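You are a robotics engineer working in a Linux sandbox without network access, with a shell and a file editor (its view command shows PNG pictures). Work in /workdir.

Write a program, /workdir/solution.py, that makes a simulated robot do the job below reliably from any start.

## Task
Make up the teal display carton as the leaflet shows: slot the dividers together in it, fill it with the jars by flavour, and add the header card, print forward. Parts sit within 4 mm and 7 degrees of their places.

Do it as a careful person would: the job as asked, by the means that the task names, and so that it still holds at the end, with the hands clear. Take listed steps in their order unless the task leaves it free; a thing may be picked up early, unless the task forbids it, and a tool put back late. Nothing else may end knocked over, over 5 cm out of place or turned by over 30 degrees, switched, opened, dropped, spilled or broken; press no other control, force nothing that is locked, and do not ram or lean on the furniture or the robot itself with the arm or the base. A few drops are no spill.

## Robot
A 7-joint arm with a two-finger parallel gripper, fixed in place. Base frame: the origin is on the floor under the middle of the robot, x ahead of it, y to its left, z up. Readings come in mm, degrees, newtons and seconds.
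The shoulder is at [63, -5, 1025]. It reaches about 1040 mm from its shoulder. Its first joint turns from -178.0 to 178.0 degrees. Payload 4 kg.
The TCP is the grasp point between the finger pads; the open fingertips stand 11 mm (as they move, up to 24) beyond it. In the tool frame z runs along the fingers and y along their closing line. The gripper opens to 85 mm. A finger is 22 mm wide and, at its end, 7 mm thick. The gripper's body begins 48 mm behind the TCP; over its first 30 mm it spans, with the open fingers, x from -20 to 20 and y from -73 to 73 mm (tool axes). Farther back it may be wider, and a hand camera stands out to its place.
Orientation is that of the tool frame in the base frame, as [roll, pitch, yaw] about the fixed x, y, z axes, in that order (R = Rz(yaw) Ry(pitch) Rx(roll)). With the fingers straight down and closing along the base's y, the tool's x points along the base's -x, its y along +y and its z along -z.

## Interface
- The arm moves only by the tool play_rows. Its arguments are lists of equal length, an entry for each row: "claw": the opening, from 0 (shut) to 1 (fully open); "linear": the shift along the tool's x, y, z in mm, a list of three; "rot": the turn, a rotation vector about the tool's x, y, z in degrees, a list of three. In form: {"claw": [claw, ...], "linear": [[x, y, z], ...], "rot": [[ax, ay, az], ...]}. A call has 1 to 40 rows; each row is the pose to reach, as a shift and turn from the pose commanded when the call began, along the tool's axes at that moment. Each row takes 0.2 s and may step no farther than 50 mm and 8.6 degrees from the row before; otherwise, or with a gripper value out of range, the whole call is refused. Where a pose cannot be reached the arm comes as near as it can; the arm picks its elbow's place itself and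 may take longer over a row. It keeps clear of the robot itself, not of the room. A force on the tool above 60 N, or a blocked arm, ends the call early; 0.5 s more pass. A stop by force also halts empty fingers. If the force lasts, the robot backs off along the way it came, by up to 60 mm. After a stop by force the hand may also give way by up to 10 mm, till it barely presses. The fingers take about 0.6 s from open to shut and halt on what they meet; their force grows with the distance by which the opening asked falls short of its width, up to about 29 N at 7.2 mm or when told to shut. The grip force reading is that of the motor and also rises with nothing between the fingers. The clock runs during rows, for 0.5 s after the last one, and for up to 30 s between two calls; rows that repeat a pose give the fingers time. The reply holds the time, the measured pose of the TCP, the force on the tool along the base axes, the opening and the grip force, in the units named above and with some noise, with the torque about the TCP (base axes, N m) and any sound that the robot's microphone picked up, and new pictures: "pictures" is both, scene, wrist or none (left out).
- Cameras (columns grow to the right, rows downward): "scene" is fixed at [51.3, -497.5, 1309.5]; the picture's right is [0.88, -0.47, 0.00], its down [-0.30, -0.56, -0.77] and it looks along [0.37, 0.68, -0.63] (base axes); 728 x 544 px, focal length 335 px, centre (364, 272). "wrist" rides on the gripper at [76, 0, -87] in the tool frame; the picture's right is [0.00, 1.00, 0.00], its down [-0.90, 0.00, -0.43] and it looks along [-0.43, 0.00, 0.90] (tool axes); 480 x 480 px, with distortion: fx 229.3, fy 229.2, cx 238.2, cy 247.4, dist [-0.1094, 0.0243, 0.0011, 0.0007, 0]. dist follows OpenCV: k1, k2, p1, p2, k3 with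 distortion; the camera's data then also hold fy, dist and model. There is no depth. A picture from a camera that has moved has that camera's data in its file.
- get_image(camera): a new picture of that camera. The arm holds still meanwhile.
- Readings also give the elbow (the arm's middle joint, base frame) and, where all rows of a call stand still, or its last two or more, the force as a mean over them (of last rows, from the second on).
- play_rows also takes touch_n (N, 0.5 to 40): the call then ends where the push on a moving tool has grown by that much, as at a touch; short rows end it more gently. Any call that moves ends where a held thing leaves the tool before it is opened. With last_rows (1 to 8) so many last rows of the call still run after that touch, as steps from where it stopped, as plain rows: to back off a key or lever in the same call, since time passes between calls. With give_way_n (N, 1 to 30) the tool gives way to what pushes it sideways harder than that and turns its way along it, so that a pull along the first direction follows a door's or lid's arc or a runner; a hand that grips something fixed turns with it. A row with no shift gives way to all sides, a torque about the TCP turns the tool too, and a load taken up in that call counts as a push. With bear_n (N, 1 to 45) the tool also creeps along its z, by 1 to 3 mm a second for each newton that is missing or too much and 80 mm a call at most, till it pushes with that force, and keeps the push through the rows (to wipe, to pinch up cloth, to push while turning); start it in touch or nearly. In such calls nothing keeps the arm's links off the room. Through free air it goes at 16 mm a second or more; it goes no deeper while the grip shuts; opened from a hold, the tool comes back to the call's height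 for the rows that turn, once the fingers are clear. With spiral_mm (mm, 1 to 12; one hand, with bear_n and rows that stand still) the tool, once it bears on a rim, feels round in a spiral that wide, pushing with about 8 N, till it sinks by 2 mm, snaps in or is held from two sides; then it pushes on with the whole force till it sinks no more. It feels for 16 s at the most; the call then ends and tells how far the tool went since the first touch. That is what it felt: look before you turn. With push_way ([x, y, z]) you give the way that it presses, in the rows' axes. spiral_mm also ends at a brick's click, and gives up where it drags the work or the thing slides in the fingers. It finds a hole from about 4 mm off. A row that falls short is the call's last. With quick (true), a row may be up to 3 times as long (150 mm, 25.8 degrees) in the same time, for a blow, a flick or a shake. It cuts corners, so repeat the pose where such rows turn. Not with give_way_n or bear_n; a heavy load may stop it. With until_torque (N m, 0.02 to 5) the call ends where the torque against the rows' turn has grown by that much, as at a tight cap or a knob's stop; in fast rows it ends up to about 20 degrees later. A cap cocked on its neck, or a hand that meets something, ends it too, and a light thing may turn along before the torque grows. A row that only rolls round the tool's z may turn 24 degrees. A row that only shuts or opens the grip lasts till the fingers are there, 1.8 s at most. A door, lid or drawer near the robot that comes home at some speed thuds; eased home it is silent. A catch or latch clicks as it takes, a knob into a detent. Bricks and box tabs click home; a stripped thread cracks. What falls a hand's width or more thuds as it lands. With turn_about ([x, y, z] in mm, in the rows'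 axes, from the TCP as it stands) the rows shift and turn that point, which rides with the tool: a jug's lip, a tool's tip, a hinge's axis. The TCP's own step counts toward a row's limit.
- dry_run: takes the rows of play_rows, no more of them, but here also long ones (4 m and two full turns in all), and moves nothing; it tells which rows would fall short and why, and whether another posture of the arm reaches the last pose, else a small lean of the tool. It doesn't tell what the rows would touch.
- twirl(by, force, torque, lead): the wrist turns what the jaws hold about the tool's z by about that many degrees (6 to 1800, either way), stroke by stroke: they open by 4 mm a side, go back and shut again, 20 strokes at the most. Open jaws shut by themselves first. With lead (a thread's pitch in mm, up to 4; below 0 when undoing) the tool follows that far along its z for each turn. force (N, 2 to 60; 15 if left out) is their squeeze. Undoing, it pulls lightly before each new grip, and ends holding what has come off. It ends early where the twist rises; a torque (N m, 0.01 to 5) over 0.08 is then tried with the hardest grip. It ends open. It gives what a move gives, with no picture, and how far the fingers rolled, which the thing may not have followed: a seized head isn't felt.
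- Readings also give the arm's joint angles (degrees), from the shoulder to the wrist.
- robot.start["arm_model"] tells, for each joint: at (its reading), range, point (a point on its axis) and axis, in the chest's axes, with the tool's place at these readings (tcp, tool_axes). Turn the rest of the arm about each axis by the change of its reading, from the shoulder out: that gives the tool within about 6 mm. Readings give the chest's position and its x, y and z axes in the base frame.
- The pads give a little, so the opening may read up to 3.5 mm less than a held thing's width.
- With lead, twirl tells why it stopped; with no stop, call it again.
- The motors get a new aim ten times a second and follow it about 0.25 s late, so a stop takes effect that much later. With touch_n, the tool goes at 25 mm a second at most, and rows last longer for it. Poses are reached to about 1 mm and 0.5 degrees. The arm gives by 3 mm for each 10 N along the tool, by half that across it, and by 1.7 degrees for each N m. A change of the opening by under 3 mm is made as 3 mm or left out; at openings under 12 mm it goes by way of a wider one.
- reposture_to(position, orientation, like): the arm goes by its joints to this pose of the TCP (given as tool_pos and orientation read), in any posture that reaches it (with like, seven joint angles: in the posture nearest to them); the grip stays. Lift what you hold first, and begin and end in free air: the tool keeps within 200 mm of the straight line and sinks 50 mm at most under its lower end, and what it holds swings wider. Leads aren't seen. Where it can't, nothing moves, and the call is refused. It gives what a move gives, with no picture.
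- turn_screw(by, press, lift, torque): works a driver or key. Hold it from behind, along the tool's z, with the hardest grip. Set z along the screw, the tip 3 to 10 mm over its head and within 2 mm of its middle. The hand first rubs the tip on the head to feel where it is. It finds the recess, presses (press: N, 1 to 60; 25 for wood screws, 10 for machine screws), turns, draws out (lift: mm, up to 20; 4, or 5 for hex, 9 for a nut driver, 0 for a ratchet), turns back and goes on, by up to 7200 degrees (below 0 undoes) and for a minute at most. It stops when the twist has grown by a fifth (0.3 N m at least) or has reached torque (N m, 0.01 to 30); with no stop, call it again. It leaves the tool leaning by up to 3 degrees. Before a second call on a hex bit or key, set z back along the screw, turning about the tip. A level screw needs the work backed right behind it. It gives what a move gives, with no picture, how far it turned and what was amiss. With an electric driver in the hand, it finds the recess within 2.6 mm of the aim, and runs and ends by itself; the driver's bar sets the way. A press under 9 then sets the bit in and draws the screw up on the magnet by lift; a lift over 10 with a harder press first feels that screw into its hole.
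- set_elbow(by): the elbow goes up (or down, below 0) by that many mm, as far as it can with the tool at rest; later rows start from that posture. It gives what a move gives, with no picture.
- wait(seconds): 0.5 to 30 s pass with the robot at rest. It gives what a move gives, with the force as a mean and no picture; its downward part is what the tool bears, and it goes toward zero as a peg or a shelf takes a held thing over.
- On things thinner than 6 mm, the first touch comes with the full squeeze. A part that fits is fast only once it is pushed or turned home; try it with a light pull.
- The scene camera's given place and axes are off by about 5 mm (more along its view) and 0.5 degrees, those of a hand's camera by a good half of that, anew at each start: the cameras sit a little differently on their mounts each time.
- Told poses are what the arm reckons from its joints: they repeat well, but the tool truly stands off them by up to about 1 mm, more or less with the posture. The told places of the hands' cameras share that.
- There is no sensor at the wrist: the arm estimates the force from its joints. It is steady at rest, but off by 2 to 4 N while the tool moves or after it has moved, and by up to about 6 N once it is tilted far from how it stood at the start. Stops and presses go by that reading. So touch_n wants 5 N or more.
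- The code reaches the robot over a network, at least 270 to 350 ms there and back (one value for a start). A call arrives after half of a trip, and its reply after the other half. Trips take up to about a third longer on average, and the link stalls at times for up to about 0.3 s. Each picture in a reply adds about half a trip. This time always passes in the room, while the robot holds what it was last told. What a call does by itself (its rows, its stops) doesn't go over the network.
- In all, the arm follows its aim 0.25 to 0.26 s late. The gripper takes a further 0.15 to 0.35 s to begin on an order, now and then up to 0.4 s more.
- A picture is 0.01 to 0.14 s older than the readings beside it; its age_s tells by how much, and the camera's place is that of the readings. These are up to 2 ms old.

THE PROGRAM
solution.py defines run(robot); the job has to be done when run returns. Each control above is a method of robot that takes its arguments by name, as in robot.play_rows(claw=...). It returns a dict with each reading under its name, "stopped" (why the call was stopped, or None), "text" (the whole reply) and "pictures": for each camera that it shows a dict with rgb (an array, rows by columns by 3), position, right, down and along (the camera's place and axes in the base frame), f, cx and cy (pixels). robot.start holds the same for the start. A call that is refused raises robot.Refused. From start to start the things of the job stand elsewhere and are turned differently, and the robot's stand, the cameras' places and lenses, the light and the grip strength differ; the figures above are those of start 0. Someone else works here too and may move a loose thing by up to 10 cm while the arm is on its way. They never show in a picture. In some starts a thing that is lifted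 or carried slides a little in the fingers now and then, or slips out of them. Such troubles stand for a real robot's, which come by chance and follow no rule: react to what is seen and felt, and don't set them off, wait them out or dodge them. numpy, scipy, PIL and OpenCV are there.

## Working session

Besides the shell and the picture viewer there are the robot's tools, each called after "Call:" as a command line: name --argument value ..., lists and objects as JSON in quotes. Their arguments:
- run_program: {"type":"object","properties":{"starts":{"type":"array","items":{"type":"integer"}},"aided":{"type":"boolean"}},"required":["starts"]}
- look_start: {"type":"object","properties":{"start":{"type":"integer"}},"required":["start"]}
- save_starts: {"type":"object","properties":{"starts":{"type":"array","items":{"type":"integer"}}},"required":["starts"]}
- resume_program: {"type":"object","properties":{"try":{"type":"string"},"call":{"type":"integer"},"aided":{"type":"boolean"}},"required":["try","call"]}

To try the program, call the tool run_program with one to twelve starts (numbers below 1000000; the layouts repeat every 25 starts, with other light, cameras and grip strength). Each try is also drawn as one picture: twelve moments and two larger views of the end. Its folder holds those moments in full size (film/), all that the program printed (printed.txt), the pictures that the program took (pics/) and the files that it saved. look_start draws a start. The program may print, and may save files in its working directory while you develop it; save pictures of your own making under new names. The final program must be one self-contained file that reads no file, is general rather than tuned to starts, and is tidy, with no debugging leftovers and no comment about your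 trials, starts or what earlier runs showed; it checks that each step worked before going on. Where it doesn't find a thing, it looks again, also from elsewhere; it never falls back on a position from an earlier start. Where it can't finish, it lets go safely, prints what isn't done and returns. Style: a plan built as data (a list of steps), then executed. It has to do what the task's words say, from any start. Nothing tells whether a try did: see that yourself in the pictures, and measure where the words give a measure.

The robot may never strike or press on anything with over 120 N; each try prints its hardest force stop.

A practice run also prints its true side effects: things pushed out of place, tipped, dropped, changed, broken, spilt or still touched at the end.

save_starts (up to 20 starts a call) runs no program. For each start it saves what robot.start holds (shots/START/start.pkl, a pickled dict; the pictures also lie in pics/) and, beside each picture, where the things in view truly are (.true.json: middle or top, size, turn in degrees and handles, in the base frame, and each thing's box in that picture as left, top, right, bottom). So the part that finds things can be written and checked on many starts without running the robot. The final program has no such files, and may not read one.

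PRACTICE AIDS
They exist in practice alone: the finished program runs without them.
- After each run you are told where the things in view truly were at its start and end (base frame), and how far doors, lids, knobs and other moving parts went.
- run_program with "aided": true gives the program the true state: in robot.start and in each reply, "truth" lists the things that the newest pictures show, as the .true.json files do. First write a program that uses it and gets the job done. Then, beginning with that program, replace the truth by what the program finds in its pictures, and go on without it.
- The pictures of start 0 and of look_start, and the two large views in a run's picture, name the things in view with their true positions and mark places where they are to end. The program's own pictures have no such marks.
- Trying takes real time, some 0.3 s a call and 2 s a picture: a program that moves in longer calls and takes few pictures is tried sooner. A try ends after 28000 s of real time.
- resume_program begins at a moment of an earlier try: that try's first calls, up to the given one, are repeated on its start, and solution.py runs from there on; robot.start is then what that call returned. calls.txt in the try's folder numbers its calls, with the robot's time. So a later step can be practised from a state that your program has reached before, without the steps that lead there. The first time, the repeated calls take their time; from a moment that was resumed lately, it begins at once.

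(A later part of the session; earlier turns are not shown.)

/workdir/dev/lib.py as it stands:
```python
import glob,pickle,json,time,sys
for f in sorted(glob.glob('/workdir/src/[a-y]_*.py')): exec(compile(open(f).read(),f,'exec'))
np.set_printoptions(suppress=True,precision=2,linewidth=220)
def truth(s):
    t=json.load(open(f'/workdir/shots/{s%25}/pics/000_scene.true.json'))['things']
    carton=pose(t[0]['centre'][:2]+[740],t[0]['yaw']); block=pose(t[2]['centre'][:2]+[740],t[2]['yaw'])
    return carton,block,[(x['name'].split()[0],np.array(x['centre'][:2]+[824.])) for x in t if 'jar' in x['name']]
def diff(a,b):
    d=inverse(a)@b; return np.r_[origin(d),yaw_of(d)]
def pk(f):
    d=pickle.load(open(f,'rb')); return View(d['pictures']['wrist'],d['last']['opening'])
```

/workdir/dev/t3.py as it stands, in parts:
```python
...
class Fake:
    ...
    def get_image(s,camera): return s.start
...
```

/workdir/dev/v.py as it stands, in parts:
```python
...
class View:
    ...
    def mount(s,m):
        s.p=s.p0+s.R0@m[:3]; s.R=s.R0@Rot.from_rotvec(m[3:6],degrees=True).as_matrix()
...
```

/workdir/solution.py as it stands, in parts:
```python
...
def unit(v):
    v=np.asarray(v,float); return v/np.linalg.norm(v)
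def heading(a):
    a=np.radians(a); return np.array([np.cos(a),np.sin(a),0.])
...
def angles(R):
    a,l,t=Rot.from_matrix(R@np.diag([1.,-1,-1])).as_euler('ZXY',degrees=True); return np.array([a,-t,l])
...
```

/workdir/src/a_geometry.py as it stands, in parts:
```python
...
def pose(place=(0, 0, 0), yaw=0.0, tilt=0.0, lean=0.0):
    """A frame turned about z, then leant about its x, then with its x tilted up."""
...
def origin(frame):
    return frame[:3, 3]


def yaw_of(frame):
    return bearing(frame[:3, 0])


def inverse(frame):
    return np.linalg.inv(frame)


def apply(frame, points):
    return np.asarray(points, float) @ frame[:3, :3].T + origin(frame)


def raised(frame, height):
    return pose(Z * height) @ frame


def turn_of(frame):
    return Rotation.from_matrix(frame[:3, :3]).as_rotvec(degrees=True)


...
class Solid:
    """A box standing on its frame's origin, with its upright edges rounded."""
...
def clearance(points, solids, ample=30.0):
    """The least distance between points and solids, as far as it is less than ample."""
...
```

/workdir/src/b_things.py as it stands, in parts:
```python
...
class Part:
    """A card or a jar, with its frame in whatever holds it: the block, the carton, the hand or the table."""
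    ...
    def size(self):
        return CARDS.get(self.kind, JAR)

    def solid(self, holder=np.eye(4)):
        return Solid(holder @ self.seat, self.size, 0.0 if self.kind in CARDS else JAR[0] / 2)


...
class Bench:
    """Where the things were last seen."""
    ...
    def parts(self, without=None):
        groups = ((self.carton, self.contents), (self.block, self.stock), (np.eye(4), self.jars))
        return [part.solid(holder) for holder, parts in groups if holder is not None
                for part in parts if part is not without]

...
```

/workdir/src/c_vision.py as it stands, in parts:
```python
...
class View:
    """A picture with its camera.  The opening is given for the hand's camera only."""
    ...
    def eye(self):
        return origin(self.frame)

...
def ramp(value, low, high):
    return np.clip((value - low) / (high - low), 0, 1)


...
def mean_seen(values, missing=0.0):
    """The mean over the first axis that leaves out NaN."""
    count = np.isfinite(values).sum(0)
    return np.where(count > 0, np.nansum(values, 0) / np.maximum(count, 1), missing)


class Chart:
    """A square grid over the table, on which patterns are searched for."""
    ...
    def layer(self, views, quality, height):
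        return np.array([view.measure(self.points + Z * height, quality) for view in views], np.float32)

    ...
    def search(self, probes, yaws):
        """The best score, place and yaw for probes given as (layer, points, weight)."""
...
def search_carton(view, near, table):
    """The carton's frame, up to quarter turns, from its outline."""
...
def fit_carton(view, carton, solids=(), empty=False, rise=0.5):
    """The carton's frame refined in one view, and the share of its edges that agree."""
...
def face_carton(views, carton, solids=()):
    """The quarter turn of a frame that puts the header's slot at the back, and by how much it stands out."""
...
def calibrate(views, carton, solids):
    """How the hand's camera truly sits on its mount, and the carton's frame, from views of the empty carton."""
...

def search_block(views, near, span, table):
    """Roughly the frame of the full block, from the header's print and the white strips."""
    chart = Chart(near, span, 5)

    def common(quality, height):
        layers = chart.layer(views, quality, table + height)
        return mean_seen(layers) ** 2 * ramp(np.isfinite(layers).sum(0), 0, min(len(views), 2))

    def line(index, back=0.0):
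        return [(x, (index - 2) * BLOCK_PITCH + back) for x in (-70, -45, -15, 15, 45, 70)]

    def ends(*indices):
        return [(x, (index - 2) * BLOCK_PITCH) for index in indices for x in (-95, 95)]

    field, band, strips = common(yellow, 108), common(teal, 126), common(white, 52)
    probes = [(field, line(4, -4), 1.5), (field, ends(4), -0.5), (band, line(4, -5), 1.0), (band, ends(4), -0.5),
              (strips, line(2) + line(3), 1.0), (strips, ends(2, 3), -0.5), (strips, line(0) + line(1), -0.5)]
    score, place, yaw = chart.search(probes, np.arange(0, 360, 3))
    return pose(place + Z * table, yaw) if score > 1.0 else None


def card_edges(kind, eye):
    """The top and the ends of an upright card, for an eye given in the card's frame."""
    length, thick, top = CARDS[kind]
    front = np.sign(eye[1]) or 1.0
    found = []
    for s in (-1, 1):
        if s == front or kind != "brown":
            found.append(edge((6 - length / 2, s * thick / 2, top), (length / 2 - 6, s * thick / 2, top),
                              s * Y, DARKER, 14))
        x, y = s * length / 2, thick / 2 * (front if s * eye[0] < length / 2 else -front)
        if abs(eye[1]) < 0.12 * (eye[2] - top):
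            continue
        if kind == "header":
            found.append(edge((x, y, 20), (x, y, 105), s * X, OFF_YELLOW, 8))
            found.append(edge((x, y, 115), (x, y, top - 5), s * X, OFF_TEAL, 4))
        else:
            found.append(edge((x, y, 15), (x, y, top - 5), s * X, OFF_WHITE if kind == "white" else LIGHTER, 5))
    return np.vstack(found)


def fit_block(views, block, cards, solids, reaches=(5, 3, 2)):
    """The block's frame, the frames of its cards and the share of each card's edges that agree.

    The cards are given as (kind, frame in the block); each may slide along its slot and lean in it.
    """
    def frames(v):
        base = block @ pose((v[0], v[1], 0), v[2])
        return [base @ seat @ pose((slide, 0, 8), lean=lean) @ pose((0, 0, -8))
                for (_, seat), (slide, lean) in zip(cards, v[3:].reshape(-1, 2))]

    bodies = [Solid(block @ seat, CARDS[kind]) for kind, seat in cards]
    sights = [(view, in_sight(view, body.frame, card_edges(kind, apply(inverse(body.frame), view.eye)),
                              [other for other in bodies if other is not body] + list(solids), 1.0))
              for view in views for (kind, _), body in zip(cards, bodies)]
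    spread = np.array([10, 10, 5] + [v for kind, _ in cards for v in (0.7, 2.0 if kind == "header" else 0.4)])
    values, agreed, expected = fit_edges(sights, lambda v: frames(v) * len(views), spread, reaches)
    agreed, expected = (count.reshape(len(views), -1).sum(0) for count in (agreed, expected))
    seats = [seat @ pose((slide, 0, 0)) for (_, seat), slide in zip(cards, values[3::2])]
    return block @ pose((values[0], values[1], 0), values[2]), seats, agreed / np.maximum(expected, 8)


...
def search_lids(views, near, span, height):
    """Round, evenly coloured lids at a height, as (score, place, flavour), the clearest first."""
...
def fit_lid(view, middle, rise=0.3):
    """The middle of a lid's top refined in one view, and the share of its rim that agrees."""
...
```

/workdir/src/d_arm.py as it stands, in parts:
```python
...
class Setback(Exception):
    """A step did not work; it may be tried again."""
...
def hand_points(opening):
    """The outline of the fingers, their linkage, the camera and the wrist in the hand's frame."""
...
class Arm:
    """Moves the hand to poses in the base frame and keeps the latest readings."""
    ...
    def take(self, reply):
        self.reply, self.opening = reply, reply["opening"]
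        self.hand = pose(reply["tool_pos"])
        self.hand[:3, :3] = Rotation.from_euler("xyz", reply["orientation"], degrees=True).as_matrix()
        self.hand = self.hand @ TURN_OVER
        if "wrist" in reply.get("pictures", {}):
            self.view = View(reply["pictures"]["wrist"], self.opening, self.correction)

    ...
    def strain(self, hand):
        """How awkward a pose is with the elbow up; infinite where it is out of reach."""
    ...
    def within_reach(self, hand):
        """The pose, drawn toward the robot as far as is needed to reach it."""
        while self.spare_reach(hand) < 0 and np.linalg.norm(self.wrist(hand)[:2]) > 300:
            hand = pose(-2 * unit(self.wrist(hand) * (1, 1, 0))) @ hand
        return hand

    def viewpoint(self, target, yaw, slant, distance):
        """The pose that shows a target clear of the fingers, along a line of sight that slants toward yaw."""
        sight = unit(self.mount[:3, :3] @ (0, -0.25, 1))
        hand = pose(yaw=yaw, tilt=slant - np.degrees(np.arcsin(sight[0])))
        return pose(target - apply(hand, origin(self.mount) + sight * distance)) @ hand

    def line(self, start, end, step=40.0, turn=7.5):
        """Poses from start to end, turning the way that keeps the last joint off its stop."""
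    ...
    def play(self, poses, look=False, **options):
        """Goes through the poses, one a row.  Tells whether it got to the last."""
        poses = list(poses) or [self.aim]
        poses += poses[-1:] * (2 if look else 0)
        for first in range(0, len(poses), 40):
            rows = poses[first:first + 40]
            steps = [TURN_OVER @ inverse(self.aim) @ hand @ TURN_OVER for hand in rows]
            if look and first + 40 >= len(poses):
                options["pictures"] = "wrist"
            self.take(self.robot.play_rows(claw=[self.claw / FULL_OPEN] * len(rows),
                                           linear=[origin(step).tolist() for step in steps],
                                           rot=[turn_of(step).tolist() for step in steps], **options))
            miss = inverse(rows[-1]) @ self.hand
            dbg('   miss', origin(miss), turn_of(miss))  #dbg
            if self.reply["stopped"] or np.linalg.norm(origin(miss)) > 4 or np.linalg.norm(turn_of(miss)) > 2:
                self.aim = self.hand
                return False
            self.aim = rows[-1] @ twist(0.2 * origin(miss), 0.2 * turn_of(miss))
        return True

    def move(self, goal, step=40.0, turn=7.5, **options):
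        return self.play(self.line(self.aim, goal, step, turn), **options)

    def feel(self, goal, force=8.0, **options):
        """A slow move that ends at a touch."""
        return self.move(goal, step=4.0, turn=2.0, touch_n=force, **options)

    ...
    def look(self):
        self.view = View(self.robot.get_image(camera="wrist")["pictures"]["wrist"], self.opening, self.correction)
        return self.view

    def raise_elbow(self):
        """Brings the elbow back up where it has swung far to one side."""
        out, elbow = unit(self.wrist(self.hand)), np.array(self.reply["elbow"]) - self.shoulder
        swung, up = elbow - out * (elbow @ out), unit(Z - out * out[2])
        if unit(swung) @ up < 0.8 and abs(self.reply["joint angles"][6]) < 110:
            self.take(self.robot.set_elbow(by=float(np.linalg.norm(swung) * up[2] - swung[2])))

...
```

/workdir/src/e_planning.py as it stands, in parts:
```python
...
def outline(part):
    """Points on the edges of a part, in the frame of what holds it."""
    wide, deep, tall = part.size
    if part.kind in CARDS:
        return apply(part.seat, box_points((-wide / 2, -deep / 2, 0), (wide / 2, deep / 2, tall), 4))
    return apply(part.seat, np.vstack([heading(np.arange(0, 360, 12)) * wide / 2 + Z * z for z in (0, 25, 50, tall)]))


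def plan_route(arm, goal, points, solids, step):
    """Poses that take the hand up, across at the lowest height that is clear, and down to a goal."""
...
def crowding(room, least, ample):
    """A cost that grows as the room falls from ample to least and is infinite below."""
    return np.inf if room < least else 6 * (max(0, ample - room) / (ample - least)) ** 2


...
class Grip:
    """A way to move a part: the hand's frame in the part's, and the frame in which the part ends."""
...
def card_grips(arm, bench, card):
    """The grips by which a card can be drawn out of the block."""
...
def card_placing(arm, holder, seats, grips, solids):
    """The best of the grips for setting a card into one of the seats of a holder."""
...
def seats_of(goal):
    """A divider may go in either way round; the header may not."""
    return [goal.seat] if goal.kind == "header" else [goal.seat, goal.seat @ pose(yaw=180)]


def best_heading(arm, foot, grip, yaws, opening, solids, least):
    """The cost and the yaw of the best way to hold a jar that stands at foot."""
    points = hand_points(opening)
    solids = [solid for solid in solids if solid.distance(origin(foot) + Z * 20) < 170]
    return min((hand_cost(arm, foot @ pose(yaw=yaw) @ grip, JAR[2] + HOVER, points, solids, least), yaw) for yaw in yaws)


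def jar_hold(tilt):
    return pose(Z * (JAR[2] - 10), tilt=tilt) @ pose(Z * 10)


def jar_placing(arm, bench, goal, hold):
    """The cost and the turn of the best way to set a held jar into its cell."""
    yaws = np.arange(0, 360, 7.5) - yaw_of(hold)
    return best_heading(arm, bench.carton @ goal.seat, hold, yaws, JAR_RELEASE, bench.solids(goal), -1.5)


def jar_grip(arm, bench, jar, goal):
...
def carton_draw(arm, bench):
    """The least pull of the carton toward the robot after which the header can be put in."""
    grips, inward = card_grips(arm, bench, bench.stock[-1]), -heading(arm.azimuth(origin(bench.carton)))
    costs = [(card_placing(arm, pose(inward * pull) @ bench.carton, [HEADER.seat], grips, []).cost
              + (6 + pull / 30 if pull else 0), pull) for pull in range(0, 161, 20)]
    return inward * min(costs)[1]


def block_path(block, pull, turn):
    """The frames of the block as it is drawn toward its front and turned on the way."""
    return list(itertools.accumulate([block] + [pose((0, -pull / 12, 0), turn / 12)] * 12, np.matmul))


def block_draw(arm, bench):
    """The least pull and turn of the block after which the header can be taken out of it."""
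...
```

```bash
cd /workdir && cat > src/f_looking.py <<'E'
# ------------------------------------------------------------------ looking

# Wide views, as: turn from the carton's azimuth, distance short of the carton, tilt of the hand.
LOOKOUTS = ((-22, 170, 35), (5, 170, 35), (32, 170, 35), (-5, 230, 5),
            (25, 200, 12), (18, 60, 40), (-14, 60, 35), (-35, 200, 12))
# Close views of the carton, as: turn of the hand from its azimuth, slant of the line of sight.
CARTON_VIEWS = ((70, 18), (70, -12), (0, -8), (-70, -12), (-70, 18))


class Scout:
    """Takes the hand about the bench and keeps track of the things on it."""

    def __init__(self, robot):
        self.robot, self.arm, self.bench = robot, Arm(robot), Bench()
        self.held = None

    def travel(self, goal, look=False):
        arm = self.arm
        points = hand_points(max(arm.opening, arm.claw))
        if self.held:
            points = np.vstack([points, outline(self.held)])
        else:
            arm.raise_elbow()
        if not arm.play(plan_route(arm, goal, points, self.bench.solids(), 30 if self.held else 42), look):
            raise Setback("the hand did not get where it should")
        return arm.view

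    def in_the_way(self):
        """The solids that may hide something from the hand's camera."""
        return self.bench.parts() + ([self.held.solid(self.arm.hand)] if self.held else [])

    def lookout(self, near, turn, short, tilt):
        arm = self.arm
        azimuth, distance = arm.azimuth(near) + turn, np.linalg.norm((near - arm.shoulder)[:2])
        place = arm.shoulder * (1, 1, 0) + heading(azimuth) * max(distance - short, 330) + Z * (self.bench.table + 350)
        return self.travel(arm.within_reach(pose(place, azimuth, tilt)), look=True)

    def inspect(self, target, yaws, slants, distance):
        """A close view of a target from the easiest of the given directions; earlier ones are preferred."""
        arm, solids, points = self.arm, self.bench.solids(), hand_points(self.arm.claw)
        hands = [arm.within_reach(arm.viewpoint(target, yaw, slant, distance + more))
                 for more in (0, 40, 90) for slant in slants for yaw in yaws]
        costs = [arm.strain(hand) + crowding(clearance(apply(hand, points), solids), 8, 14) + 4 * k / len(hands)
                 for k, hand in enumerate(hands)]
        return self.travel(hands[int(np.argmin(costs))], look=True)

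    def spot_carton(self):
        """Roughly where the carton is, from the fixed camera or else from a look round."""
        near = spot_carton(View(self.robot.get_image(camera="scene")["pictures"]["scene"]))
        for azimuth in (0, -50, -100, 50, 100, 150):
            if near is None:
                self.arm.face(azimuth)
                near = spot_carton(self.lookout(self.arm.shoulder + heading(azimuth) * 600, 0, 170, 35))
        if near is None:
            raise Setback("the carton is not in sight")
        return near

    def find_carton(self, view, near):
        """The carton's frame from a wide view, turned as nearly as it can be like the last one."""
        bench = self.bench
        carton = search_carton(view, near * (1, 1, 0), bench.table)
        if carton is None:
            return None
        if bench.carton is not None:
            carton = carton @ pose(yaw=90 * round((yaw_of(bench.carton) - yaw_of(carton)) / 90))
        carton, agreed = fit_carton(view, carton, [part.solid(carton) for part in bench.contents],
                                    rise=5.0 if bench.carton is None else 0.5)
        dbg('find_carton', carton, agreed)  #dbg
        return carton if agreed > 0.4 else None

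    def measure_carton(self, _):
        """Finds the empty carton and its front, and how the hand's camera sits on its mount."""
        arm, bench = self.arm, self.bench
        near = self.spot_carton()
        arm.face(arm.azimuth(near))
        arm.claw = 0.0
        found = (self.find_carton(self.lookout(near, *LOOKOUTS[k]), near) for k in (1, 0, 6, 3))
        bench.carton = next((carton for carton in found if carton is not None), None)
        if bench.carton is None:
            raise Setback("the carton is not in sight")
        rim, views = apply(bench.carton, Z * CARTON[2]), [arm.view]
        for turn, slant in CARTON_VIEWS:
            hand = arm.viewpoint(rim, arm.azimuth(rim) + turn, slant, 255)
            views.append(self.travel(arm.within_reach(hand), look=True))
        carton = calibrate(views, bench.carton, [])[1]
        carton, lead = face_carton(views[1:], carton)
        correction, carton, agreed = calibrate(views, carton, [])
        dbg('calibrated', origin(correction), turn_of(correction), carton, lead, agreed)  #dbg
        if lead < 0.25 or agreed[1:].min() < 0.5:
            raise Setback("the views of the carton disagree")
        arm.correction, bench.carton = correction, carton

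    def note_block(self, views):
        bench = self.bench
        block = search_block(views, origin(bench.carton), 520, bench.table, bench.stock)
        if block is None:
            return False
        block, _, agreed = fit_block(views, block, bench.stock, [])
        dbg('note_block', block, agreed)  #dbg
        if agreed.mean() > 0.35:
            bench.block = block
        return agreed.mean() > 0.35

    def note_jars(self, views):
        bench = self.bench
        carton = Solid(bench.carton, (*CARTON[:2], 200))
        lids = [lid for lid in search_lids(views, origin(bench.carton), 560, bench.table + JAR[2])
                if lid[0] > 0.43 and carton.distance(lid[1]) > 15]
        dbg('note_jars', *[f'{s:.2f} {f[0]} {p[:2]}' for s, p, f in lids])  #dbg
        bench.jars, missing = [], 0
        for flavour in COLUMNS:
            due = len(ROWS) - sum(part.kind == flavour for part in bench.contents)
            places = [place for _, place, seen in lids if seen == flavour][:due]
            bench.jars += [Part(flavour, pose(place - Z * JAR[2])) for place in places]
            missing += due - len(places)
        return not missing

    def survey(self, _=None):
        """Looks over the bench, from one place after another, until all the things are found."""
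        bench, views = self.bench, []
        self.arm.claw = 0.0
        block_seen = not bench.stock
        for lookout in LOOKOUTS:
            views.append(self.lookout(origin(bench.carton), *lookout))
            if len(views) >= 3:
                block_seen = block_seen or self.note_block(views)
                if self.note_jars(views) and block_seen:
                    return
        raise Setback("some jars are not in sight" if block_seen else "the cards are not in sight")

    def sight_carton(self, view):
        """Brings the carton's frame up to date from a close view."""
        bench = self.bench
        carton, agreed = fit_carton(view, bench.carton, self.in_the_way(), empty=not bench.contents)
        dbg('sight_carton', carton, 'moved', inverse(bench.carton) @ carton, agreed)  #dbg
        if agreed < 0.45:
            raise Setback("the carton is not where it was")
        bench.carton = pose((*origin(carton)[:2], bench.table), yaw_of(carton))

    def sight_block(self, views, card):
        bench = self.bench
        block, seats, agreed = fit_block(views, bench.block, bench.stock, replace(bench, block=None).solids())
        dbg('sight_block', block, 'moved', inverse(bench.block) @ block, agreed, np.array([s[0, 3] for s in seats]))  #dbg
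        if agreed[bench.stock.index(card)] < 0.4:
            raise Setback(f"the {card.kind} card is not where it was")
        bench.block = block
        for part, seat in zip(bench.stock, seats):
            part.seat = seat

    def sight_jar(self, view, jar, holder=np.eye(4)):
        """Brings a standing jar's place up to date from a close view."""
        top = apply(holder @ jar.seat, Z * JAR[2])
        lids = [place for score, place, flavour in search_lids([view], top, 60, top[2])
                if flavour == jar.kind and np.linalg.norm(place - top) < 10]
        seen, agreed = fit_lid(view, lids[0]) if lids else (top, 0.0)
        dbg('sight_jar', jar.kind, seen, 'moved', seen - top, agreed)  #dbg
        if agreed < 0.5:
            raise Setback(f"the {jar.kind} jar is not where it was")
        jar.seat = inverse(holder) @ pose((seen - top) * (1, 1, 0)) @ holder @ jar.seat


E
cat > src/g_packing.py <<'E'
# ------------------------------------------------------------------ packing

def threading(width, sway, lead):
    """Frames of a card over a slot's mouth as it feels its way in: canted, one end first, swaying sideways."""
    cant = np.degrees(np.arctan(7 / width))
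    heights = np.linspace(6, -7, 32)
    sways = sway * np.resize([0, 1, 0, -1], len(heights))
    alongs = np.interp(heights, (-2, 0.5), (-lead / 2, lead))
    return ([pose(place, tilt=cant) for place in zip(alongs, sways, heights)]
            + [pose(Z * (-8 - 2 * k), tilt=cant * (1 - k / 3)) for k in range(4)])


class Packer(Scout):
    """Carries out the steps of the plan."""

    def __init__(self, robot):
        super().__init__(robot)
        self.carton_home = None

    def rise(self, height):
        self.arm.move(self.arm.within_reach(raised(self.arm.aim, height)), step=10)

    def grasp(self, hand, width, name):
        """Comes down on a part from above and shuts the fingers on it."""
        arm = self.arm
        arm.play(arm.line(arm.aim, raised(hand, origin(arm.aim)[2] - origin(hand)[2]), 15) * 1)
        if not arm.feel(hand):
            raise Setback(f"the fingers met something on their way to the {name}")
        arm.grip(0.0)
        dbg('grasp', name, arm.opening)  #dbg
        if not max(width - 5, 1.0) < arm.opening < width + 2.5:
            raise Setback(f"the fingers did not shut on the {name}")

    def grasp_card(self, card, choose):
        """Measures a card in the block and grips it in the way that choose picks from its grips."""
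        arm, bench = self.arm, self.bench
        arm.claw = CARD_OPENING
        top = apply(bench.block @ card.seat, Z * (card.size[2] - 15))
        side = self.inspect(top, yaw_of(bench.block) + np.array([90, 120, 60]), (22, 14), 230)
        self.sight_block([side], card)
        grip = choose(card_grips(arm, bench, card))
        if grip.hand is None:
            raise Setback(f"the {card.kind} card is out of reach")
        above = card.size[2] + 36 - origin(grip.hand)[2]
        self.sight_block([side, self.travel(raised(bench.block @ card.seat @ grip.hand, above), look=True)], card)
        self.grasp(bench.block @ card.seat @ grip.hand, card.size[1], f"{card.kind} card")
        return grip

    def pick_card(self, card, choose):
        grip = self.grasp_card(card, choose)
        self.held = Part(card.kind, inverse(grip.hand))
        self.bench.stock.remove(card)
        self.rise(BLOCK[2] - BLOCK_FLOOR + HOVER)
        return grip.seat

    def check_hold(self):
        if self.arm.opening < max(self.held.size[1] - 6, 1.0):
            kind, self.held = self.held.kind, None
            raise Setback(f"the {kind} part has slipped out of the fingers")

    def slot_in(self, seat, depth, rows):
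        """Feeds the held card into a slot of a given depth, pushes it home and lets go."""
        arm, grip = self.arm, inverse(self.held.seat)
        path = [raised(seat, depth) @ row @ grip for row in rows]
        arm.play(arm.line(arm.aim, path[0], 10, 2) + path[:1])
        if arm.play(path, touch_n=7):
            arm.feel(raised(seat @ grip, -2))
        short = origin(arm.hand)[2] - origin(seat @ grip)[2]
        dbg('slot_in short', short)  #dbg
        arm.look()  #dbg
        if short > 5:
            self.rise(depth + HOVER - short)
            raise Setback(f"the {self.held.kind} card did not go in")
        self.let_go(CARD_OPENING)

    def let_go(self, opening):
        self.arm.grip(opening)
        self.held = None
        self.rise(50)

    def add_card(self, goal):
        arm, bench = self.arm, self.bench
        if not self.held:
            card = next(card for card in bench.stock if card.kind == goal.kind)
            self.pick_card(card, lambda grips: card_placing(arm, bench.carton, seats_of(goal), grips, bench.solids(card)))
        grip = card_placing(arm, bench.carton, seats_of(goal), [Grip(0, inverse(self.held.seat))], bench.solids())
        view = self.travel(raised(bench.carton @ grip.seat @ grip.hand, ENTRY + HOVER), look=True)
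        self.check_hold()
        self.sight_carton(view)
        self.slot_in(bench.carton @ grip.seat, ENTRY, threading(goal.size[0], *THREADING[goal.kind]))
        bench.contents.append(goal)
        arm.look()  #dbg

    def draw_block(self, _):
        """Where the header is out of reach, draws the block a little nearer by the divider in its middle."""
        arm, bench = self.arm, self.bench
        pull, turn = block_draw(arm, bench)
        dbg('block_draw', pull, turn)  #dbg
        if not pull:
            return
        card = bench.stock[0]
        grip = self.grasp_card(card, lambda grips: card_placing(arm, block_path(bench.block, pull, turn)[-1],
                                                                [card.seat], grips, []))
        arm.play([block @ card.seat @ grip.hand for block in block_path(bench.block, pull, turn)], touch_n=12)
        bench.block = arm.hand @ inverse(card.seat @ grip.hand)
        bench.block = pose((*origin(bench.block)[:2], bench.table), yaw_of(bench.block))
        self.let_go(CARD_OPENING)

    def set_header_aside(self, _):
        """Moves the header to an empty slot of the block: next to it the hand has no room over the last divider."""
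        arm, bench = self.arm, self.bench
        if not self.held:
            card = bench.stock[-1]
            self.pick_card(card, lambda grips: card_placing(arm, bench.block, SPARE_SLOTS, grips, bench.solids(card)))
        grip = card_placing(arm, bench.block, SPARE_SLOTS, [Grip(0, inverse(self.held.seat))], bench.solids())
        depth = BLOCK[2] - BLOCK_FLOOR
        self.travel(raised(bench.block @ grip.seat @ grip.hand, depth + HOVER), look=True)
        self.check_hold()
        self.slot_in(bench.block @ grip.seat, depth, threading(BLOCK[0], 2.5, 0))
        bench.stock.append(Part("header", grip.seat))
        arm.look()  #dbg

    def grasp_jar(self, jar, hand, holder=np.eye(4)):
        self.arm.claw = JAR_OPENING
        view = self.travel(raised(holder @ jar.seat @ hand @ pose(-15 * X), 50), look=True)
        self.sight_jar(view, jar, holder)
        self.arm.claw = JAR_RELEASE if jar in self.bench.contents else JAR_OPENING
        self.grasp(holder @ jar.seat @ hand, JAR[0], f"{jar.kind} jar")

    def add_jar(self, goal):
        arm, bench = self.arm, self.bench
        if not self.held:
            grips = {jar: jar_grip(arm, bench, jar, goal) for jar in bench.jars if jar.kind == goal.kind}
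            jar = min(grips, key=grips.get)
            self.grasp_jar(jar, grips[jar].hand)
            self.held = Part(jar.kind, inverse(grips[jar].hand))
            bench.jars.remove(jar)
        hold = inverse(self.held.seat)
        hand = goal.seat @ pose(yaw=jar_placing(arm, bench, goal, hold)[1]) @ hold
        view = self.travel(raised(bench.carton @ hand, JAR[2] + HOVER), look=True)
        self.check_hold()
        self.sight_carton(view)
        arm.move(raised(bench.carton @ hand, JAR[2] + HOVER))
        arm.feel(raised(bench.carton @ hand, -1.5))
        short = origin(arm.hand)[2] - origin(bench.carton @ hand)[2]
        dbg('jar short', short)  #dbg
        if short > 8:
            self.rise(JAR[2] + HOVER - short)
            raise Setback(f"the {goal.kind} jar did not go in")
        self.let_go(JAR_RELEASE)
        bench.contents.append(replace(goal))

    def drag_carton(self, shift):
        """Slides the filled carton over the table by its middle jar."""
        arm, bench = self.arm, self.bench
        jar = min((part for part in bench.contents if part.kind in COLUMNS), key=lambda p: np.linalg.norm(origin(p.seat)))
        hold = jar_hold(6)
        yaw = best_heading(arm, bench.carton @ jar.seat, hold, np.arange(0, 360, 7.5), JAR_RELEASE, bench.solids(jar), -1)[1]
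        self.grasp_jar(jar, pose(yaw=yaw) @ hold, bench.carton)
        start = arm.hand
        arm.feel(pose(shift + 2 * unit(shift) + Z) @ arm.aim, force=20)
        moved = (origin(arm.hand) - origin(start)) * (1, 1, 0)
        arm.move(pose(-2 * unit(shift) - Z) @ arm.aim)
        bench.carton = pose(moved - 2 * unit(shift)) @ bench.carton
        self.let_go(JAR_RELEASE)
        self.check_display(None)

    def draw_carton(self, _):
        shift = carton_draw(self.arm, self.bench)
        dbg('carton_draw', shift)  #dbg
        if shift.any():
            self.carton_home = origin(self.bench.carton)
            self.drag_carton(shift)

    def return_carton(self, _):
        if self.carton_home is not None:
            self.drag_carton(0.9 * (self.carton_home - origin(self.bench.carton)))

    def check_display(self, _):
        arm, bench = self.arm, self.bench
        arm.claw = 0.0
        middle = apply(bench.carton, Z * CARTON[2])
        view = self.inspect(middle, arm.azimuth(middle) + np.array([0, 45, -45]), (0, -8), 280)
        bench.carton = self.find_carton(view, middle)
        self.sight_carton(view)


THREADING = {"brown": (1.3, 0.0), "white": (0.0, 0.0), "header": (2.5, 3.0)}


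def run(robot):
    robot = Recorder(robot)  #dbg
    packer = Packer(robot)
    for number, step in enumerate(PLAN):
        dbg('=====', step.text)  #dbg
        try:
            getattr(packer, step.action)(step.part)
        except Setback as setback:
            print(f"Could not {step.text}: {setback}")
            return
    print("The display is made up.")
E
python3 - <<'E'
p='/workdir/src/c_vision.py'; s=open(p).read()
a=s.index('def search_block'); b=s.index('def card_edges')
s=s[:a]+'''def search_block(views, near, span, table, stock):
    """Roughly the frame of the block, from the header's print and the white dividers in it."""
    chart = Chart(near, span, 5)

    def common(quality, height):
        layers = chart.layer(views, quality, table + height)
        return mean_seen(layers) ** 2 * ramp(np.isfinite(layers).sum(0), 0, min(len(views), 2))

    def along(kind, places, back=0.0):
        return [origin(card.seat)[:2] + (x, back) for card in stock if card.kind == kind for x in places]

    face, ends = (-70, -45, -15, 15, 45, 70), (-95, 95)
    print_, band, strips = common(yellow, 108), common(teal, 126), common(white, 52)
    probes = [(print_, along("header", face, -4), 1.5), (print_, along("header", ends), -0.5),
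              (band, along("header", face, -5), 1.0), (band, along("header", ends), -0.5),
              (strips, along("white", face), 1.0), (strips, along("white", ends), -0.5),
              (strips, along("brown", face), -0.5)]
    score, place, yaw = chart.search([probe for probe in probes if probe[1]], np.arange(0, 360, 3))
    return pose(place + Z * table, yaw) if score > 1.0 else None


'''+s[b:]
s=s.replace("The cards are given as (kind, frame in the block); each may slide along its slot and lean in it.","Each card may slide along its slot and lean in it.")
s=s.replace('''base @ seat @ pose((slide, 0, 8), lean=lean) @ pose((0, 0, -8))
                for (_, seat), (slide''','''base @ card.seat @ pose((slide, 0, 8), lean=lean) @ pose((0, 0, -8))
                for card, (slide''')
s=s.replace("bodies = [Solid(block @ seat, CARDS[kind]) for kind, seat in cards]","bodies = [card.solid(block) for card in cards]")
s=s.replace("card_edges(kind, apply(inverse(body.frame)","card_edges(card.kind, apply(inverse(body.frame)").replace("for (kind, _), body in zip(cards, bodies)]","for card, body in zip(cards, bodies)]")
s=s.replace('[v for kind, _ in cards for v in (0.7, 2.0 if kind == "header" else 0.4)]','[v for card in cards for v in (0.7, 2.0 if card.kind == "header" else 0.4)]')
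s=s.replace("seats = [seat @ pose((slide, 0, 0)) for (_, seat), slide in","seats = [card.seat @ pose((slide, 0, 0)) for card, slide in")
open(p,'w').write(s)
E
cat > src/z_debug.py <<'E'

import pickle, time, traceback, builtins
np.set_printoptions(suppress=True, precision=2, linewidth=250)
_LOG = [None]
def _fmt(x):
    if isinstance(x, np.ndarray) and x.shape == (4, 4):
        return '<' + ' '.join(f'{v:.1f}' for v in origin(x)) + '|' + ' '.join(f'{v:.1f}' for v in angles(x)) + '>'
    if isinstance(x, np.ndarray) and x.ndim == 1:
        return '[' + ' '.join(f'{v:.2f}'.rstrip('0').rstrip('.') for v in x) + ']'
    if isinstance(x, (float, np.floating)):
        return f'{x:.2f}'
    return str(x)
def dbg(*a):
    if _LOG[0]: builtins.print(*map(_fmt, a), file=_LOG[0])
def print(*a, **k):
    dbg('PRINT', *a); builtins.print(*a, **k)
class Recorder:
    def __init__(s, robot):
        s._r = robot; s.start = robot.start; s.Refused = robot.Refused; s.n = 0; s.seen = {}
        s.replay = hasattr(robot, 'is_replay')
        if not s.replay:
            _LOG[0] = open('log.txt', 'w', buffering=1)
            s.f = open('replies.pkl', 'wb'); s.save('start', {}, robot.start)
        s.truth(robot.start)
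    def save(s, name, kw, r):
        if s.replay: return
        r = dict(r)
        r['pictures'] = {c: dict(p, rgb=cv2.imencode('.png', np.asarray(p['rgb']))[1]) for c, p in (r.get('pictures') or {}).items()}
        pickle.dump((name, kw, r), s.f); s.f.flush()
    def truth(s, r):
        t = r.get('truth') or []
        if isinstance(t, dict): t = t.get('things', [])
        for x in t:
            key = (x['name'], tuple(x.get('centre', ())), x.get('yaw'), x.get('tilt'))
            if key not in s.seen and any(w in x['name'] for w in ('jar', 'strip', 'header', 'carton')):
                s.seen[key] = 1; dbg('      TRUE', *key)
    def __getattr__(s, name):
        f = getattr(s._r, name)
        def call(**kw):
            r = f(**kw); s.n += 1; s.save(name, kw, r)
            if 'tool_pos' in r:
                dbg(f'  #{s.n}', name[:5], len(kw.get('claw', ())), 'T' * ('touch_n' in kw) + 'P' * bool(r.get('pictures')), f"t{r['time']:.0f}", np.array(r['tool_pos']), 'F', np.array(r['wrist_force']), 'op', r['opening'],
                    'q', np.round(r['joint angles']), (r['stopped'] or '')[:70], r.get('sound') or '')
            else:
                dbg(f'  #{s.n}', name, 'P')
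            s.truth(r)
            return r
        return call
E
cat > build.py <<'E'
import glob,sys,re
final='final' in sys.argv
src=''.join(open(f).read() for f in sorted(glob.glob('/workdir/src/[a-y]_*.py')))
if final: src=''.join(l for l in src.splitlines(True) if not l.rstrip().endswith('#dbg'))
else: src+=open('/workdir/src/z_debug.py').read()
compile(src,'solution.py','exec')
open('/workdir/solution.py','w').write(src.rstrip()+'\n'); print(len(src.splitlines()),'lines')
E
sed -i "s#\[a-y\]_\*.py#[a-z]_*.py#" dev/lib.py
sed -i "s/dbg('   miss', origin(miss), turn_of(miss))/dbg('      miss', origin(miss), turn_of(miss))/" src/d_arm.py
python3 build.py
```

```text
1332 lines
```

Call:
run_program --starts '[15]' --aided true

```text
start 15: the program ran to its end; ended at 121 s after 40 calls; force stops 0; side effects: dm long1 is still touched; picture: runs/008_start15/film.png
truly, at the start (base frame, mm): display carton middle [563.0, -170.0, 767.0], turned -124.0 degrees; brown divider strip middle [665.0, 82.0, 771.0], turned -130.0 degrees; white divider strip middle [728.0, 29.0, 771.0], turned -130.0 degrees; brown divider strip middle [696.0, 56.0, 771.0], turned -130.0 degrees; white divider strip middle [759.0, 3.0, 771.0], turned -130.0 degrees; header card middle [789.0, -22.0, 821.0], turned -130.0 degrees; orange trial jar middle [674.0, 201.0, 782.0], turned 178.0 degrees; orange trial jar middle [465.0, -16.0, 782.0], turned -53.0 degrees; orange trial jar middle [424.0, -263.0, 782.0], turned -54.0 degrees; lemon trial jar middle [492.0, 67.0, 782.0], turned -34.0 degrees; lemon trial jar middle [337.0, -179.0, 782.0], turned -163.0 degrees; lemon trial jar middle [514.0, -347.0, 782.0], turned 53.0 degrees; guava trial jar middle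 [590.0, 132.0, 782.0], turned 179.0 degrees; guava trial jar middle [384.0, -46.0, 782.0], turned -135.0 degrees; guava trial jar middle [301.0, -97.0, 782.0], turned -116.0 degrees; slotted block middle [730.0, 28.0, 751.0], turned -130.0 degrees
truly, at the end (base frame, mm): display carton middle [561.0, -170.0, 767.0], turned -123.0 degrees; brown divider strip middle [582.0, -184.0, 769.0], turned -123.0 degrees; white divider strip middle [727.0, 30.0, 771.0], turned -130.0 degrees; brown divider strip middle [534.0, -152.0, 832.0], turned -123.0 degrees; white divider strip middle [759.0, 3.0, 771.0], turned -130.0 degrees; header card middle [789.0, -22.0, 821.0], turned -130.0 degrees; orange trial jar middle [465.0, -16.0, 782.0], turned -53.0 degrees; orange trial jar middle [424.0, -263.0, 782.0], turned -54.0 degrees; lemon trial jar middle [492.0, 67.0, 782.0], turned -34.0 degrees; lemon trial jar middle [337.0, -179.0, 782.0], turned -163.0 degrees; lemon trial jar middle [514.0, -347.0, 782.0], turned 53.0 degrees; guava trial jar middle [590.0, 132.0, 782.0], turned 179.0 degrees; guava trial jar middle [384.0, -46.0, 782.0], turned -135.0 degrees; guava trial jar middle [301.0, -97.0, 782.0], turned -116.0 degrees; slotted block middle [730.0, 28.0, 751.0], turned -130.0 degrees; drink mix display leaflet middle [801.0, -296.0, 873.0], turned -130.0 degrees
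Could not slot in the front brown divider: the brown card did not go in
```

```bash
cd /workdir && grep -v "TRUE.*jar" runs/008_start15/log.txt | awk '/^      miss/{printf "%s", $0; next}{printf "\n%s", $0}' | sed 's/      miss/ m/' | cut -c1-250 | tail -n +8
```

```text
grep: runs/008_start15/log.txt: No such file or directory
```

```bash
cd /workdir && ls -laR runs/008_start15 | head -60; find . -name "log.txt" | head
```

```text
runs/008_start15:
total 1496
drwxr-xr-x  4 agent agent    4096 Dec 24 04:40 .
drwxr-xr-x 10 agent agent    4096 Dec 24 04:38 ..
-rw-r--r--  1 agent agent     799 Jan  1  1970 calls.txt
drwxr-xr-x  2 agent agent    4096 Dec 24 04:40 film
-rw-r--r--  1 agent agent 1439804 Jan  1  1970 film.png
drwxr-xr-x  2 agent agent    4096 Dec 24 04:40 pics
-rw-r--r--  1 agent agent      72 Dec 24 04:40 printed.txt
-rw-r--r--  1 agent agent   63092 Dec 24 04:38 solution.py

runs/008_start15/film:
total 3136
drwxr-xr-x 2 agent agent   4096 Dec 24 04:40 .
drwxr-xr-x 4 agent agent   4096 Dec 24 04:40 ..
-rw-r--r-- 1 agent agent 286042 Jan  1  1970 00_0s.png
-rw-r--r-- 1 agent agent 264587 Jan  1  1970 01_9s.png
-rw-r--r-- 1 agent agent 257892 Jan  1  1970 02_17s.png
-rw-r--r-- 1 agent agent 263137 Jan  1  1970 03_29s.png
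-rw-r--r-- 1 agent agent 264945 Jan  1  1970 04_41s.png
-rw-r--r-- 1 agent agent 263560 Jan  1  1970 05_49s.png
-rw-r--r-- 1 agent agent 259929 Jan  1  1970 06_65s.png
-rw-r--r-- 1 agent agent 256650 Jan  1  1970 07_71s.png
-rw-r--r-- 1 agent agent 256782 Jan  1  1970 08_87s.png
-rw-r--r-- 1 agent agent 258671 Jan  1  1970 09_103s.png
-rw-r--r-- 1 agent agent 264155 Jan  1  1970 10_109s.png
-rw-r--r-- 1 agent agent 284891 Jan  1  1970 11_121s.png

runs/008_start15/pics:
total 9052
drwxr-xr-x 2 agent agent   4096 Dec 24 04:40 .
drwxr-xr-x 4 agent agent   4096 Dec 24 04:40 ..
-rw-r--r-- 1 agent agent    196 Jan  1  1970 000_scene.json
-rw-r--r-- 1 agent agent 610221 Jan  1  1970 000_scene.png
-rw-r--r-- 1 agent agent    272 Jan  1  1970 000_wrist.json
-rw-r--r-- 1 agent agent 384286 Jan  1  1970 000_wrist.png
-rw-r--r-- 1 agent agent    268 Jan  1  1970 001_wrist.json
-rw-r--r-- 1 agent agent 385653 Jan  1  1970 001_wrist.png
-rw-r--r-- 1 agent agent    196 Jan  1  1970 002_scene.json
-rw-r--r-- 1 agent agent 610241 Jan  1  1970 002_scene.png
-rw-r--r-- 1 agent agent    277 Jan  1  1970 005_wrist.json
-rw-r--r-- 1 agent agent 389284 Jan  1  1970 005_wrist.png
-rw-r--r-- 1 agent agent    279 Jan  1  1970 006_wrist.json
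-rw-r--r-- 1 agent agent 373994 Jan  1  1970 006_wrist.png
-rw-r--r-- 1 agent agent    279 Jan  1  1970 008_wrist.json
-rw-r--r-- 1 agent agent 378528 Jan  1  1970 008_wrist.png
-rw-r--r-- 1 agent agent    276 Jan  1  1970 009_wrist.json
-rw-r--r-- 1 agent agent 382817 Jan  1  1970 009_wrist.png
-rw-r--r-- 1 agent agent    277 Jan  1  1970 011_wrist.json
-rw-r--r-- 1 agent agent 385252 Jan  1  1970 011_wrist.png
-rw-r--r-- 1 agent agent    278 Jan  1  1970 014_wrist.json
-rw-r--r-- 1 agent agent 389924 Jan  1  1970 014_wrist.png
-rw-r--r-- 1 agent agent    279 Jan  1  1970 015_wrist.json
-rw-r--r-- 1 agent agent 368274 Jan  1  1970 015_wrist.png
-rw-r--r-- 1 agent agent    278 Jan  1  1970 018_wrist.json
-rw-r--r-- 1 agent agent 390134 Jan  1  1970 018_wrist.png
-rw-r--r-- 1 agent agent    275 Jan  1  1970 020_wrist.json
-rw-r--r-- 1 agent agent 393509 Jan  1  1970 020_wrist.png
-rw-r--r-- 1 agent agent    278 Jan  1  1970 021_wrist.json
-rw-r--r-- 1 agent agent 372805 Jan  1  1970 021_wrist.png
./runs/007_start15/log.txt
```

```bash
cd /workdir && sed -i "s/hasattr(robot, 'is_replay')/type(robot).__name__ == 'Replay'/" src/z_debug.py && python3 build.py && cat > dev/log.sh <<'E'
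#!/bin/bash
# usage: log.sh run [from-pattern] [lines]
awk '/^      miss/{sub(/^      miss/," m"); printf "%s", $0; next}{printf "\n%s", $0}' /workdir/runs/$1/log.txt | sed -E 's/ divider strip| trial jar//' | cut -c1-${W:-230} | sed -n "/${2:-=====}/,\$p" | head -${3:-400}
E
chmod +x dev/log.sh; ls runs/008_start15/pics/*.png | tr '\n' ' '
```

```text
1332 lines
runs/008_start15/pics/000_scene.png runs/008_start15/pics/000_wrist.png runs/008_start15/pics/001_wrist.png runs/008_start15/pics/002_scene.png runs/008_start15/pics/005_wrist.png runs/008_start15/pics/006_wrist.png runs/008_start15/pics/008_wrist.png runs/008_start15/pics/009_wrist.png runs/008_start15/pics/011_wrist.png runs/008_start15/pics/014_wrist.png runs/008_start15/pics/015_wrist.png runs/008_start15/pics/018_wrist.png runs/008_start15/pics/020_wrist.png runs/008_start15/pics/021_wrist.png runs/008_start15/pics/023_wrist.png runs/008_start15/pics/024_wrist.png runs/008_start15/pics/031_wrist.png runs/008_start15/pics/037_wrist.png runs/008_start15/pics/041_wrist.png runs/008_start15/pics/042_wrist.png runs/008_start15/pics/043_wrist.png runs/008_start15/pics/050_wrist.png runs/008_start15/pics/055_wrist.png 
```

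Call:
run_program --starts '[15]' --aided true

```text
start 15: the program ran to its end; ended at 83 s after 26 calls; force stops 0; side effects: dm long0 is still touched; picture: runs/009_start15/film.png
truly, at the start (base frame, mm): display carton middle [563.0, -170.0, 767.0], turned -124.0 degrees; brown divider strip middle [665.0, 82.0, 771.0], turned -130.0 degrees; white divider strip middle [728.0, 29.0, 771.0], turned -130.0 degrees; brown divider strip middle [696.0, 56.0, 771.0], turned -130.0 degrees; white divider strip middle [759.0, 3.0, 771.0], turned -130.0 degrees; header card middle [789.0, -22.0, 821.0], turned -130.0 degrees; orange trial jar middle [674.0, 201.0, 782.0], turned 178.0 degrees; orange trial jar middle [465.0, -16.0, 782.0], turned -53.0 degrees; orange trial jar middle [424.0, -263.0, 782.0], turned -54.0 degrees; lemon trial jar middle [492.0, 67.0, 782.0], turned -34.0 degrees; lemon trial jar middle [337.0, -179.0, 782.0], turned -163.0 degrees; lemon trial jar middle [514.0, -347.0, 782.0], turned 53.0 degrees; guava trial jar middle [590.0, 132.0, 782.0], turned 179.0 degrees; guava trial jar middle [384.0, -46.0, 782.0], turned -135.0 degrees; guava trial jar middle [301.0, -97.0, 782.0], turned -116.0 degrees; slotted block middle [730.0, 28.0, 751.0], turned -130.0 degrees
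truly, at the end (base frame, mm): display carton middle [562.0, -171.0, 767.0], turned -124.0 degrees; brown divider strip middle [583.0, -184.0, 832.0], turned -123.0 degrees; header card middle [789.0, -22.0, 821.0], turned -130.0 degrees; orange trial jar middle [674.0, 201.0, 782.0], turned 178.0 degrees; orange trial jar middle [465.0, -16.0, 782.0], turned -53.0 degrees; orange trial jar middle [424.0, -263.0, 782.0], turned -54.0 degrees; lemon trial jar middle [492.0, 67.0, 782.0], turned -34.0 degrees; lemon trial jar middle [337.0, -179.0, 782.0], turned -163.0 degrees; lemon trial jar middle [514.0, -347.0, 782.0], turned 53.0 degrees; guava trial jar middle [590.0, 132.0, 782.0], turned 179.0 degrees; guava trial jar middle [384.0, -46.0, 782.0], turned -135.0 degrees; guava trial jar middle [301.0, -97.0, 782.0], turned -116.0 degrees; drink mix display leaflet middle [801.0, -296.0, 873.0], turned -130.0 degrees; slotted block middle [730.0, 28.0, 751.0], turned -130.0 degrees
Could not slot in the back brown divider: the brown card did not go in
```

```bash
cd /workdir && dev/log.sh 009_start15
```

```text
===== find the carton
  #2 get_image P
  #3 repos 0  t9 [437.8 -131.2 1090] F [-1.3 -0.4 -0.4] op 85.30 q [-23 12 -5 84 1 83 -1]  
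  #4 play_ 9 P t12 [398 -85.3 1090.5] F [-0.3 -2 0.6] op 0.00 q [-19 -18 -3 123 -3 40 3]   m [0.25 -0.15 0.44] [0 0.1 -0.14]
find_carton <564.0 -170.0 735.6|56.9 -0.0 0.0> 0.70
  #5 play_ 13 P t17 [500.2 -250.8 918.2] F [-1.1 -1.4 -0.9] op 0.00 q [-30 38 28 90 -48 73 127]   m [-0.36 -0.31 -0.54] [-0.04 -0.06 0.11]
  #6 play_ 8 P t19 [549.2 -189.7 953] F [-0.8 -0.7 0.1] op 0.00 q [2 37 41 79 -24 73 92]   m [-0.15 -0.44 0.02] [-0.1 -0.06 -0.07]
  #7 play_ 13 P t23 [530.6 -158.4 951] F [-1.7 -0.4 -0.5] op 0.00 q [17 37 60 90 -35 70 30]   m [0.51 0.64 0.1] [-0.1 -0.06 -0.07]
  #8 play_ 13 P t27 [562.9 -145.2 953] F [-0.6 -1.2 -1] op 0.00 q [19 49 74 80 -47 85 -36]   m [-0.31 -0.13 0.02] [0.1 -0.16 0.13]
  #9 set_e 0  t30 [563 -145.3 953.1] F [-1.5 -1.1 -0.2] op 0.00 q [-3 34 24 78 -15 70 -60]  
  #10 play_ 8 P t32 [560.7 -66.4 918.8] F [-0.9 0 -0.1] op 0.00 q [32 39 38 90 8 58 -94]   m [-0.64 -0.45 0.31] [-0.13 0.04 -0.06]
calibrated [0.48 0.07 -5.61] [-0.14 0.22 -0.29] <561.8 -171.0 740.3|-123.0 -0.0 0.0> 0.80 [0.83 0.94 0.97 0.93 0.84 0.93]
===== find the cards and the jars
  #11 play_ 11 P t36 [332.6 -235.5 1089.8] F [0.4 0.1 0.2] op 0.00 q [35 -31 42 123 47 57 -51]   m [-0.22 -0.06 -0.45] [0.08 -0 -0.32]
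  #12 set_e 0  t38 [333.2 -235.5 1090.6] F [1.1 -0.1 0.8] op 0.00 q [-7 -19 23 122 19 42 -20]  
  #13 play_ 8 P t41 [409.6 -86.1 1090.4] F [0.5 -2.3 -1] op 0.00 q [7 -18 14 123 12 40 -12]   m [-0.01 -0.07 0.14] [-0.01 -0 -0.15]
  #14 play_ 8 P t44 [410.3 81.8 1090.5] F [-0.9 -3.2 0.3] op 0.00 q [21 -17 6 122 4 40 -4]   m [-0.18 -0.15 0.38] [0.05 -0.1 -0.07]
note_block <725.8 30.8 740.3|-129.4 -0.0 0.0> [0.84 0.77 0.64 0.6 0.63]
note_jars 0.85 o [461.8  -15.02] 0.84 o [ 423.8  -265.02] 0.83 l [489.8   64.98] 0.80 l [ 513.8  -345.02] 0.79 g [585.8  130.98] 0.55 o [669.8  202.98]
  #15 play_ 11 P t49 [362.1 -133.6 1090.4] F [-1 -0.7 -0.5] op 0.00 q [3 -2 26 100 1 77 -1]   m [0.2 -0.2 0.09] [-0.1 0.1 0.01]
note_jars 0.92 l [ 337.8  -179.02] 0.86 o [461.8  -15.02] 0.85 o [ 423.8  -265.02] 0.83 l [489.8   66.98] 0.82 l [ 513.8  -343.02] 0.81 g [301.8  -99.02] 0.79 g [585.8  132.98] 0.78 g [383.8  -47.02] 0.55 o [669.8  202.98]
===== slot in the back brown divider
  #16 play_ 13 P t54 [582.5 147.6 879.8] F [0.4 0.1 0.8] op 15.00 q [47 37 22 100 31 37 -94]   m [-0.56 -0.45 0.25] [0.17 0.14 0.1]
sight_block <727.4 30.0 740.3|-129.2 -0.0 0.0> moved <-0.4 1.7 0.0|0.3 -0.0 0.0> [0.96 0.92 1 1 1] [-0.01 -0.09 -0.04 0.06 0.08]
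  #17 play_ 19 P t59 [663.3 81.7 831.6] F [-1 0.3 -0.9] op 15.00 q [-6 56 -31 64 28 67 27]   m [-0.38 0.32 -0.69] [0.2 0.3 0.16]
sight_block <728.4 30.0 740.3|-129.7 -0.0 0.0> moved <-0.6 0.8 0.0|-0.6 -0.0 0.0> [0.61 0.86 0.81 0.73 1] [-0.13 0.29 0.16 -0.03 -0.29]
  #18 play_ 1  t61 [665.4 82.3 832.7] F [-1.3 0 -1.4] op 15.00 q [-6 56 -31 64 28 67 26]   m [-0.19 -0.12 0.55] [0.1 0.3 0.25]
  #19 play_ 9 T t64 [664.3 82.3 797.7] F [-1.8 0.3 1.7] op 15.00 q [-6 59 -31 66 30 64 25]   m [-0.89 0.73 -0.59] [0.2 0.3 0.25]
  #20 play_ 2  t65 [665.3 82.3 798.4] F [-1.4 0.5 1.2] op 2.70 q [-6 58 -31 66 30 63 24]   m [-0.07 -0.19 0.23] [-0.14 -0.26 -0.1]
grasp brown card 2.70
  #21 play_ 3  t66 [665.6 82.9 826.5] F [-1.6 -0.1 -1.5] op 2.70 q [-6 56 -32 65 28 66 25]  
      TRUE brown (665.0, 82.0, 799.0) -130.00 0
      TRUE white (727.0, 30.0, 771.0) -130.00 0 m [0.6 0 0.28] [-0.11 -0.21 -0.08]
  #22 play_ 18 P t71 [581.6 -183.9 858.6] F [0.4 0.4 0.5] op 2.70 q [-38 48 -35 78 29 63 56]  
      TRUE brown (581.0, -184.0, 831.0) -123.00 0 m [-0.01 0.88 0.31] [-0 -0 0.12]
sight_carton <562.1 -171.3 740.9|-123.1 -0.0 0.0> moved <0.1 0.5 0.6|-0.0 -0.0 0.0> 1.00
  #23 play_ 3  t73 [583.6 -182.4 852.2] F [-0.6 -0.4 0.9] op 2.70 q [-36 49 -34 77 30 64 54]  
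      TRUE brown (583.0, -184.0, 825.0) -123.00 3 m [0.4 0.48 -0.03] [0.09 0.15 0.15]
  #24 play_ 36 T t81 [583.8 -183 838.5] F [-0.4 -0.6 -0.7] op 2.70 q [-37 50 -35 78 31 62 54] stopped in row 36: the force on the tool changed by as much as was ask 
      TRUE display carton (561.0, -171.0, 767.0) -124.00 0
      TRUE brown (583.0, -184.0, 812.0) -123.00 6 m [2.05 -0.02 6.21] [0.1 1 -0.05]
slot_in short 42.21
  #25 get_image P
  #26 play_ 2  t83 [584 -183.2 859.2] F [-0.3 0 -0.9] op 2.70 q [-37 48 -35 77 30 64 54]  
      TRUE display carton (562.0, -171.0, 767.0) -124.00 0
      TRUE brown (583.0, -184.0, 833.0) -123.00 6 m [-0.07 -0.28 0.91] [-0.1 -0 0]
PRINT Could not slot in the back brown divider: the brown card did not go in
```

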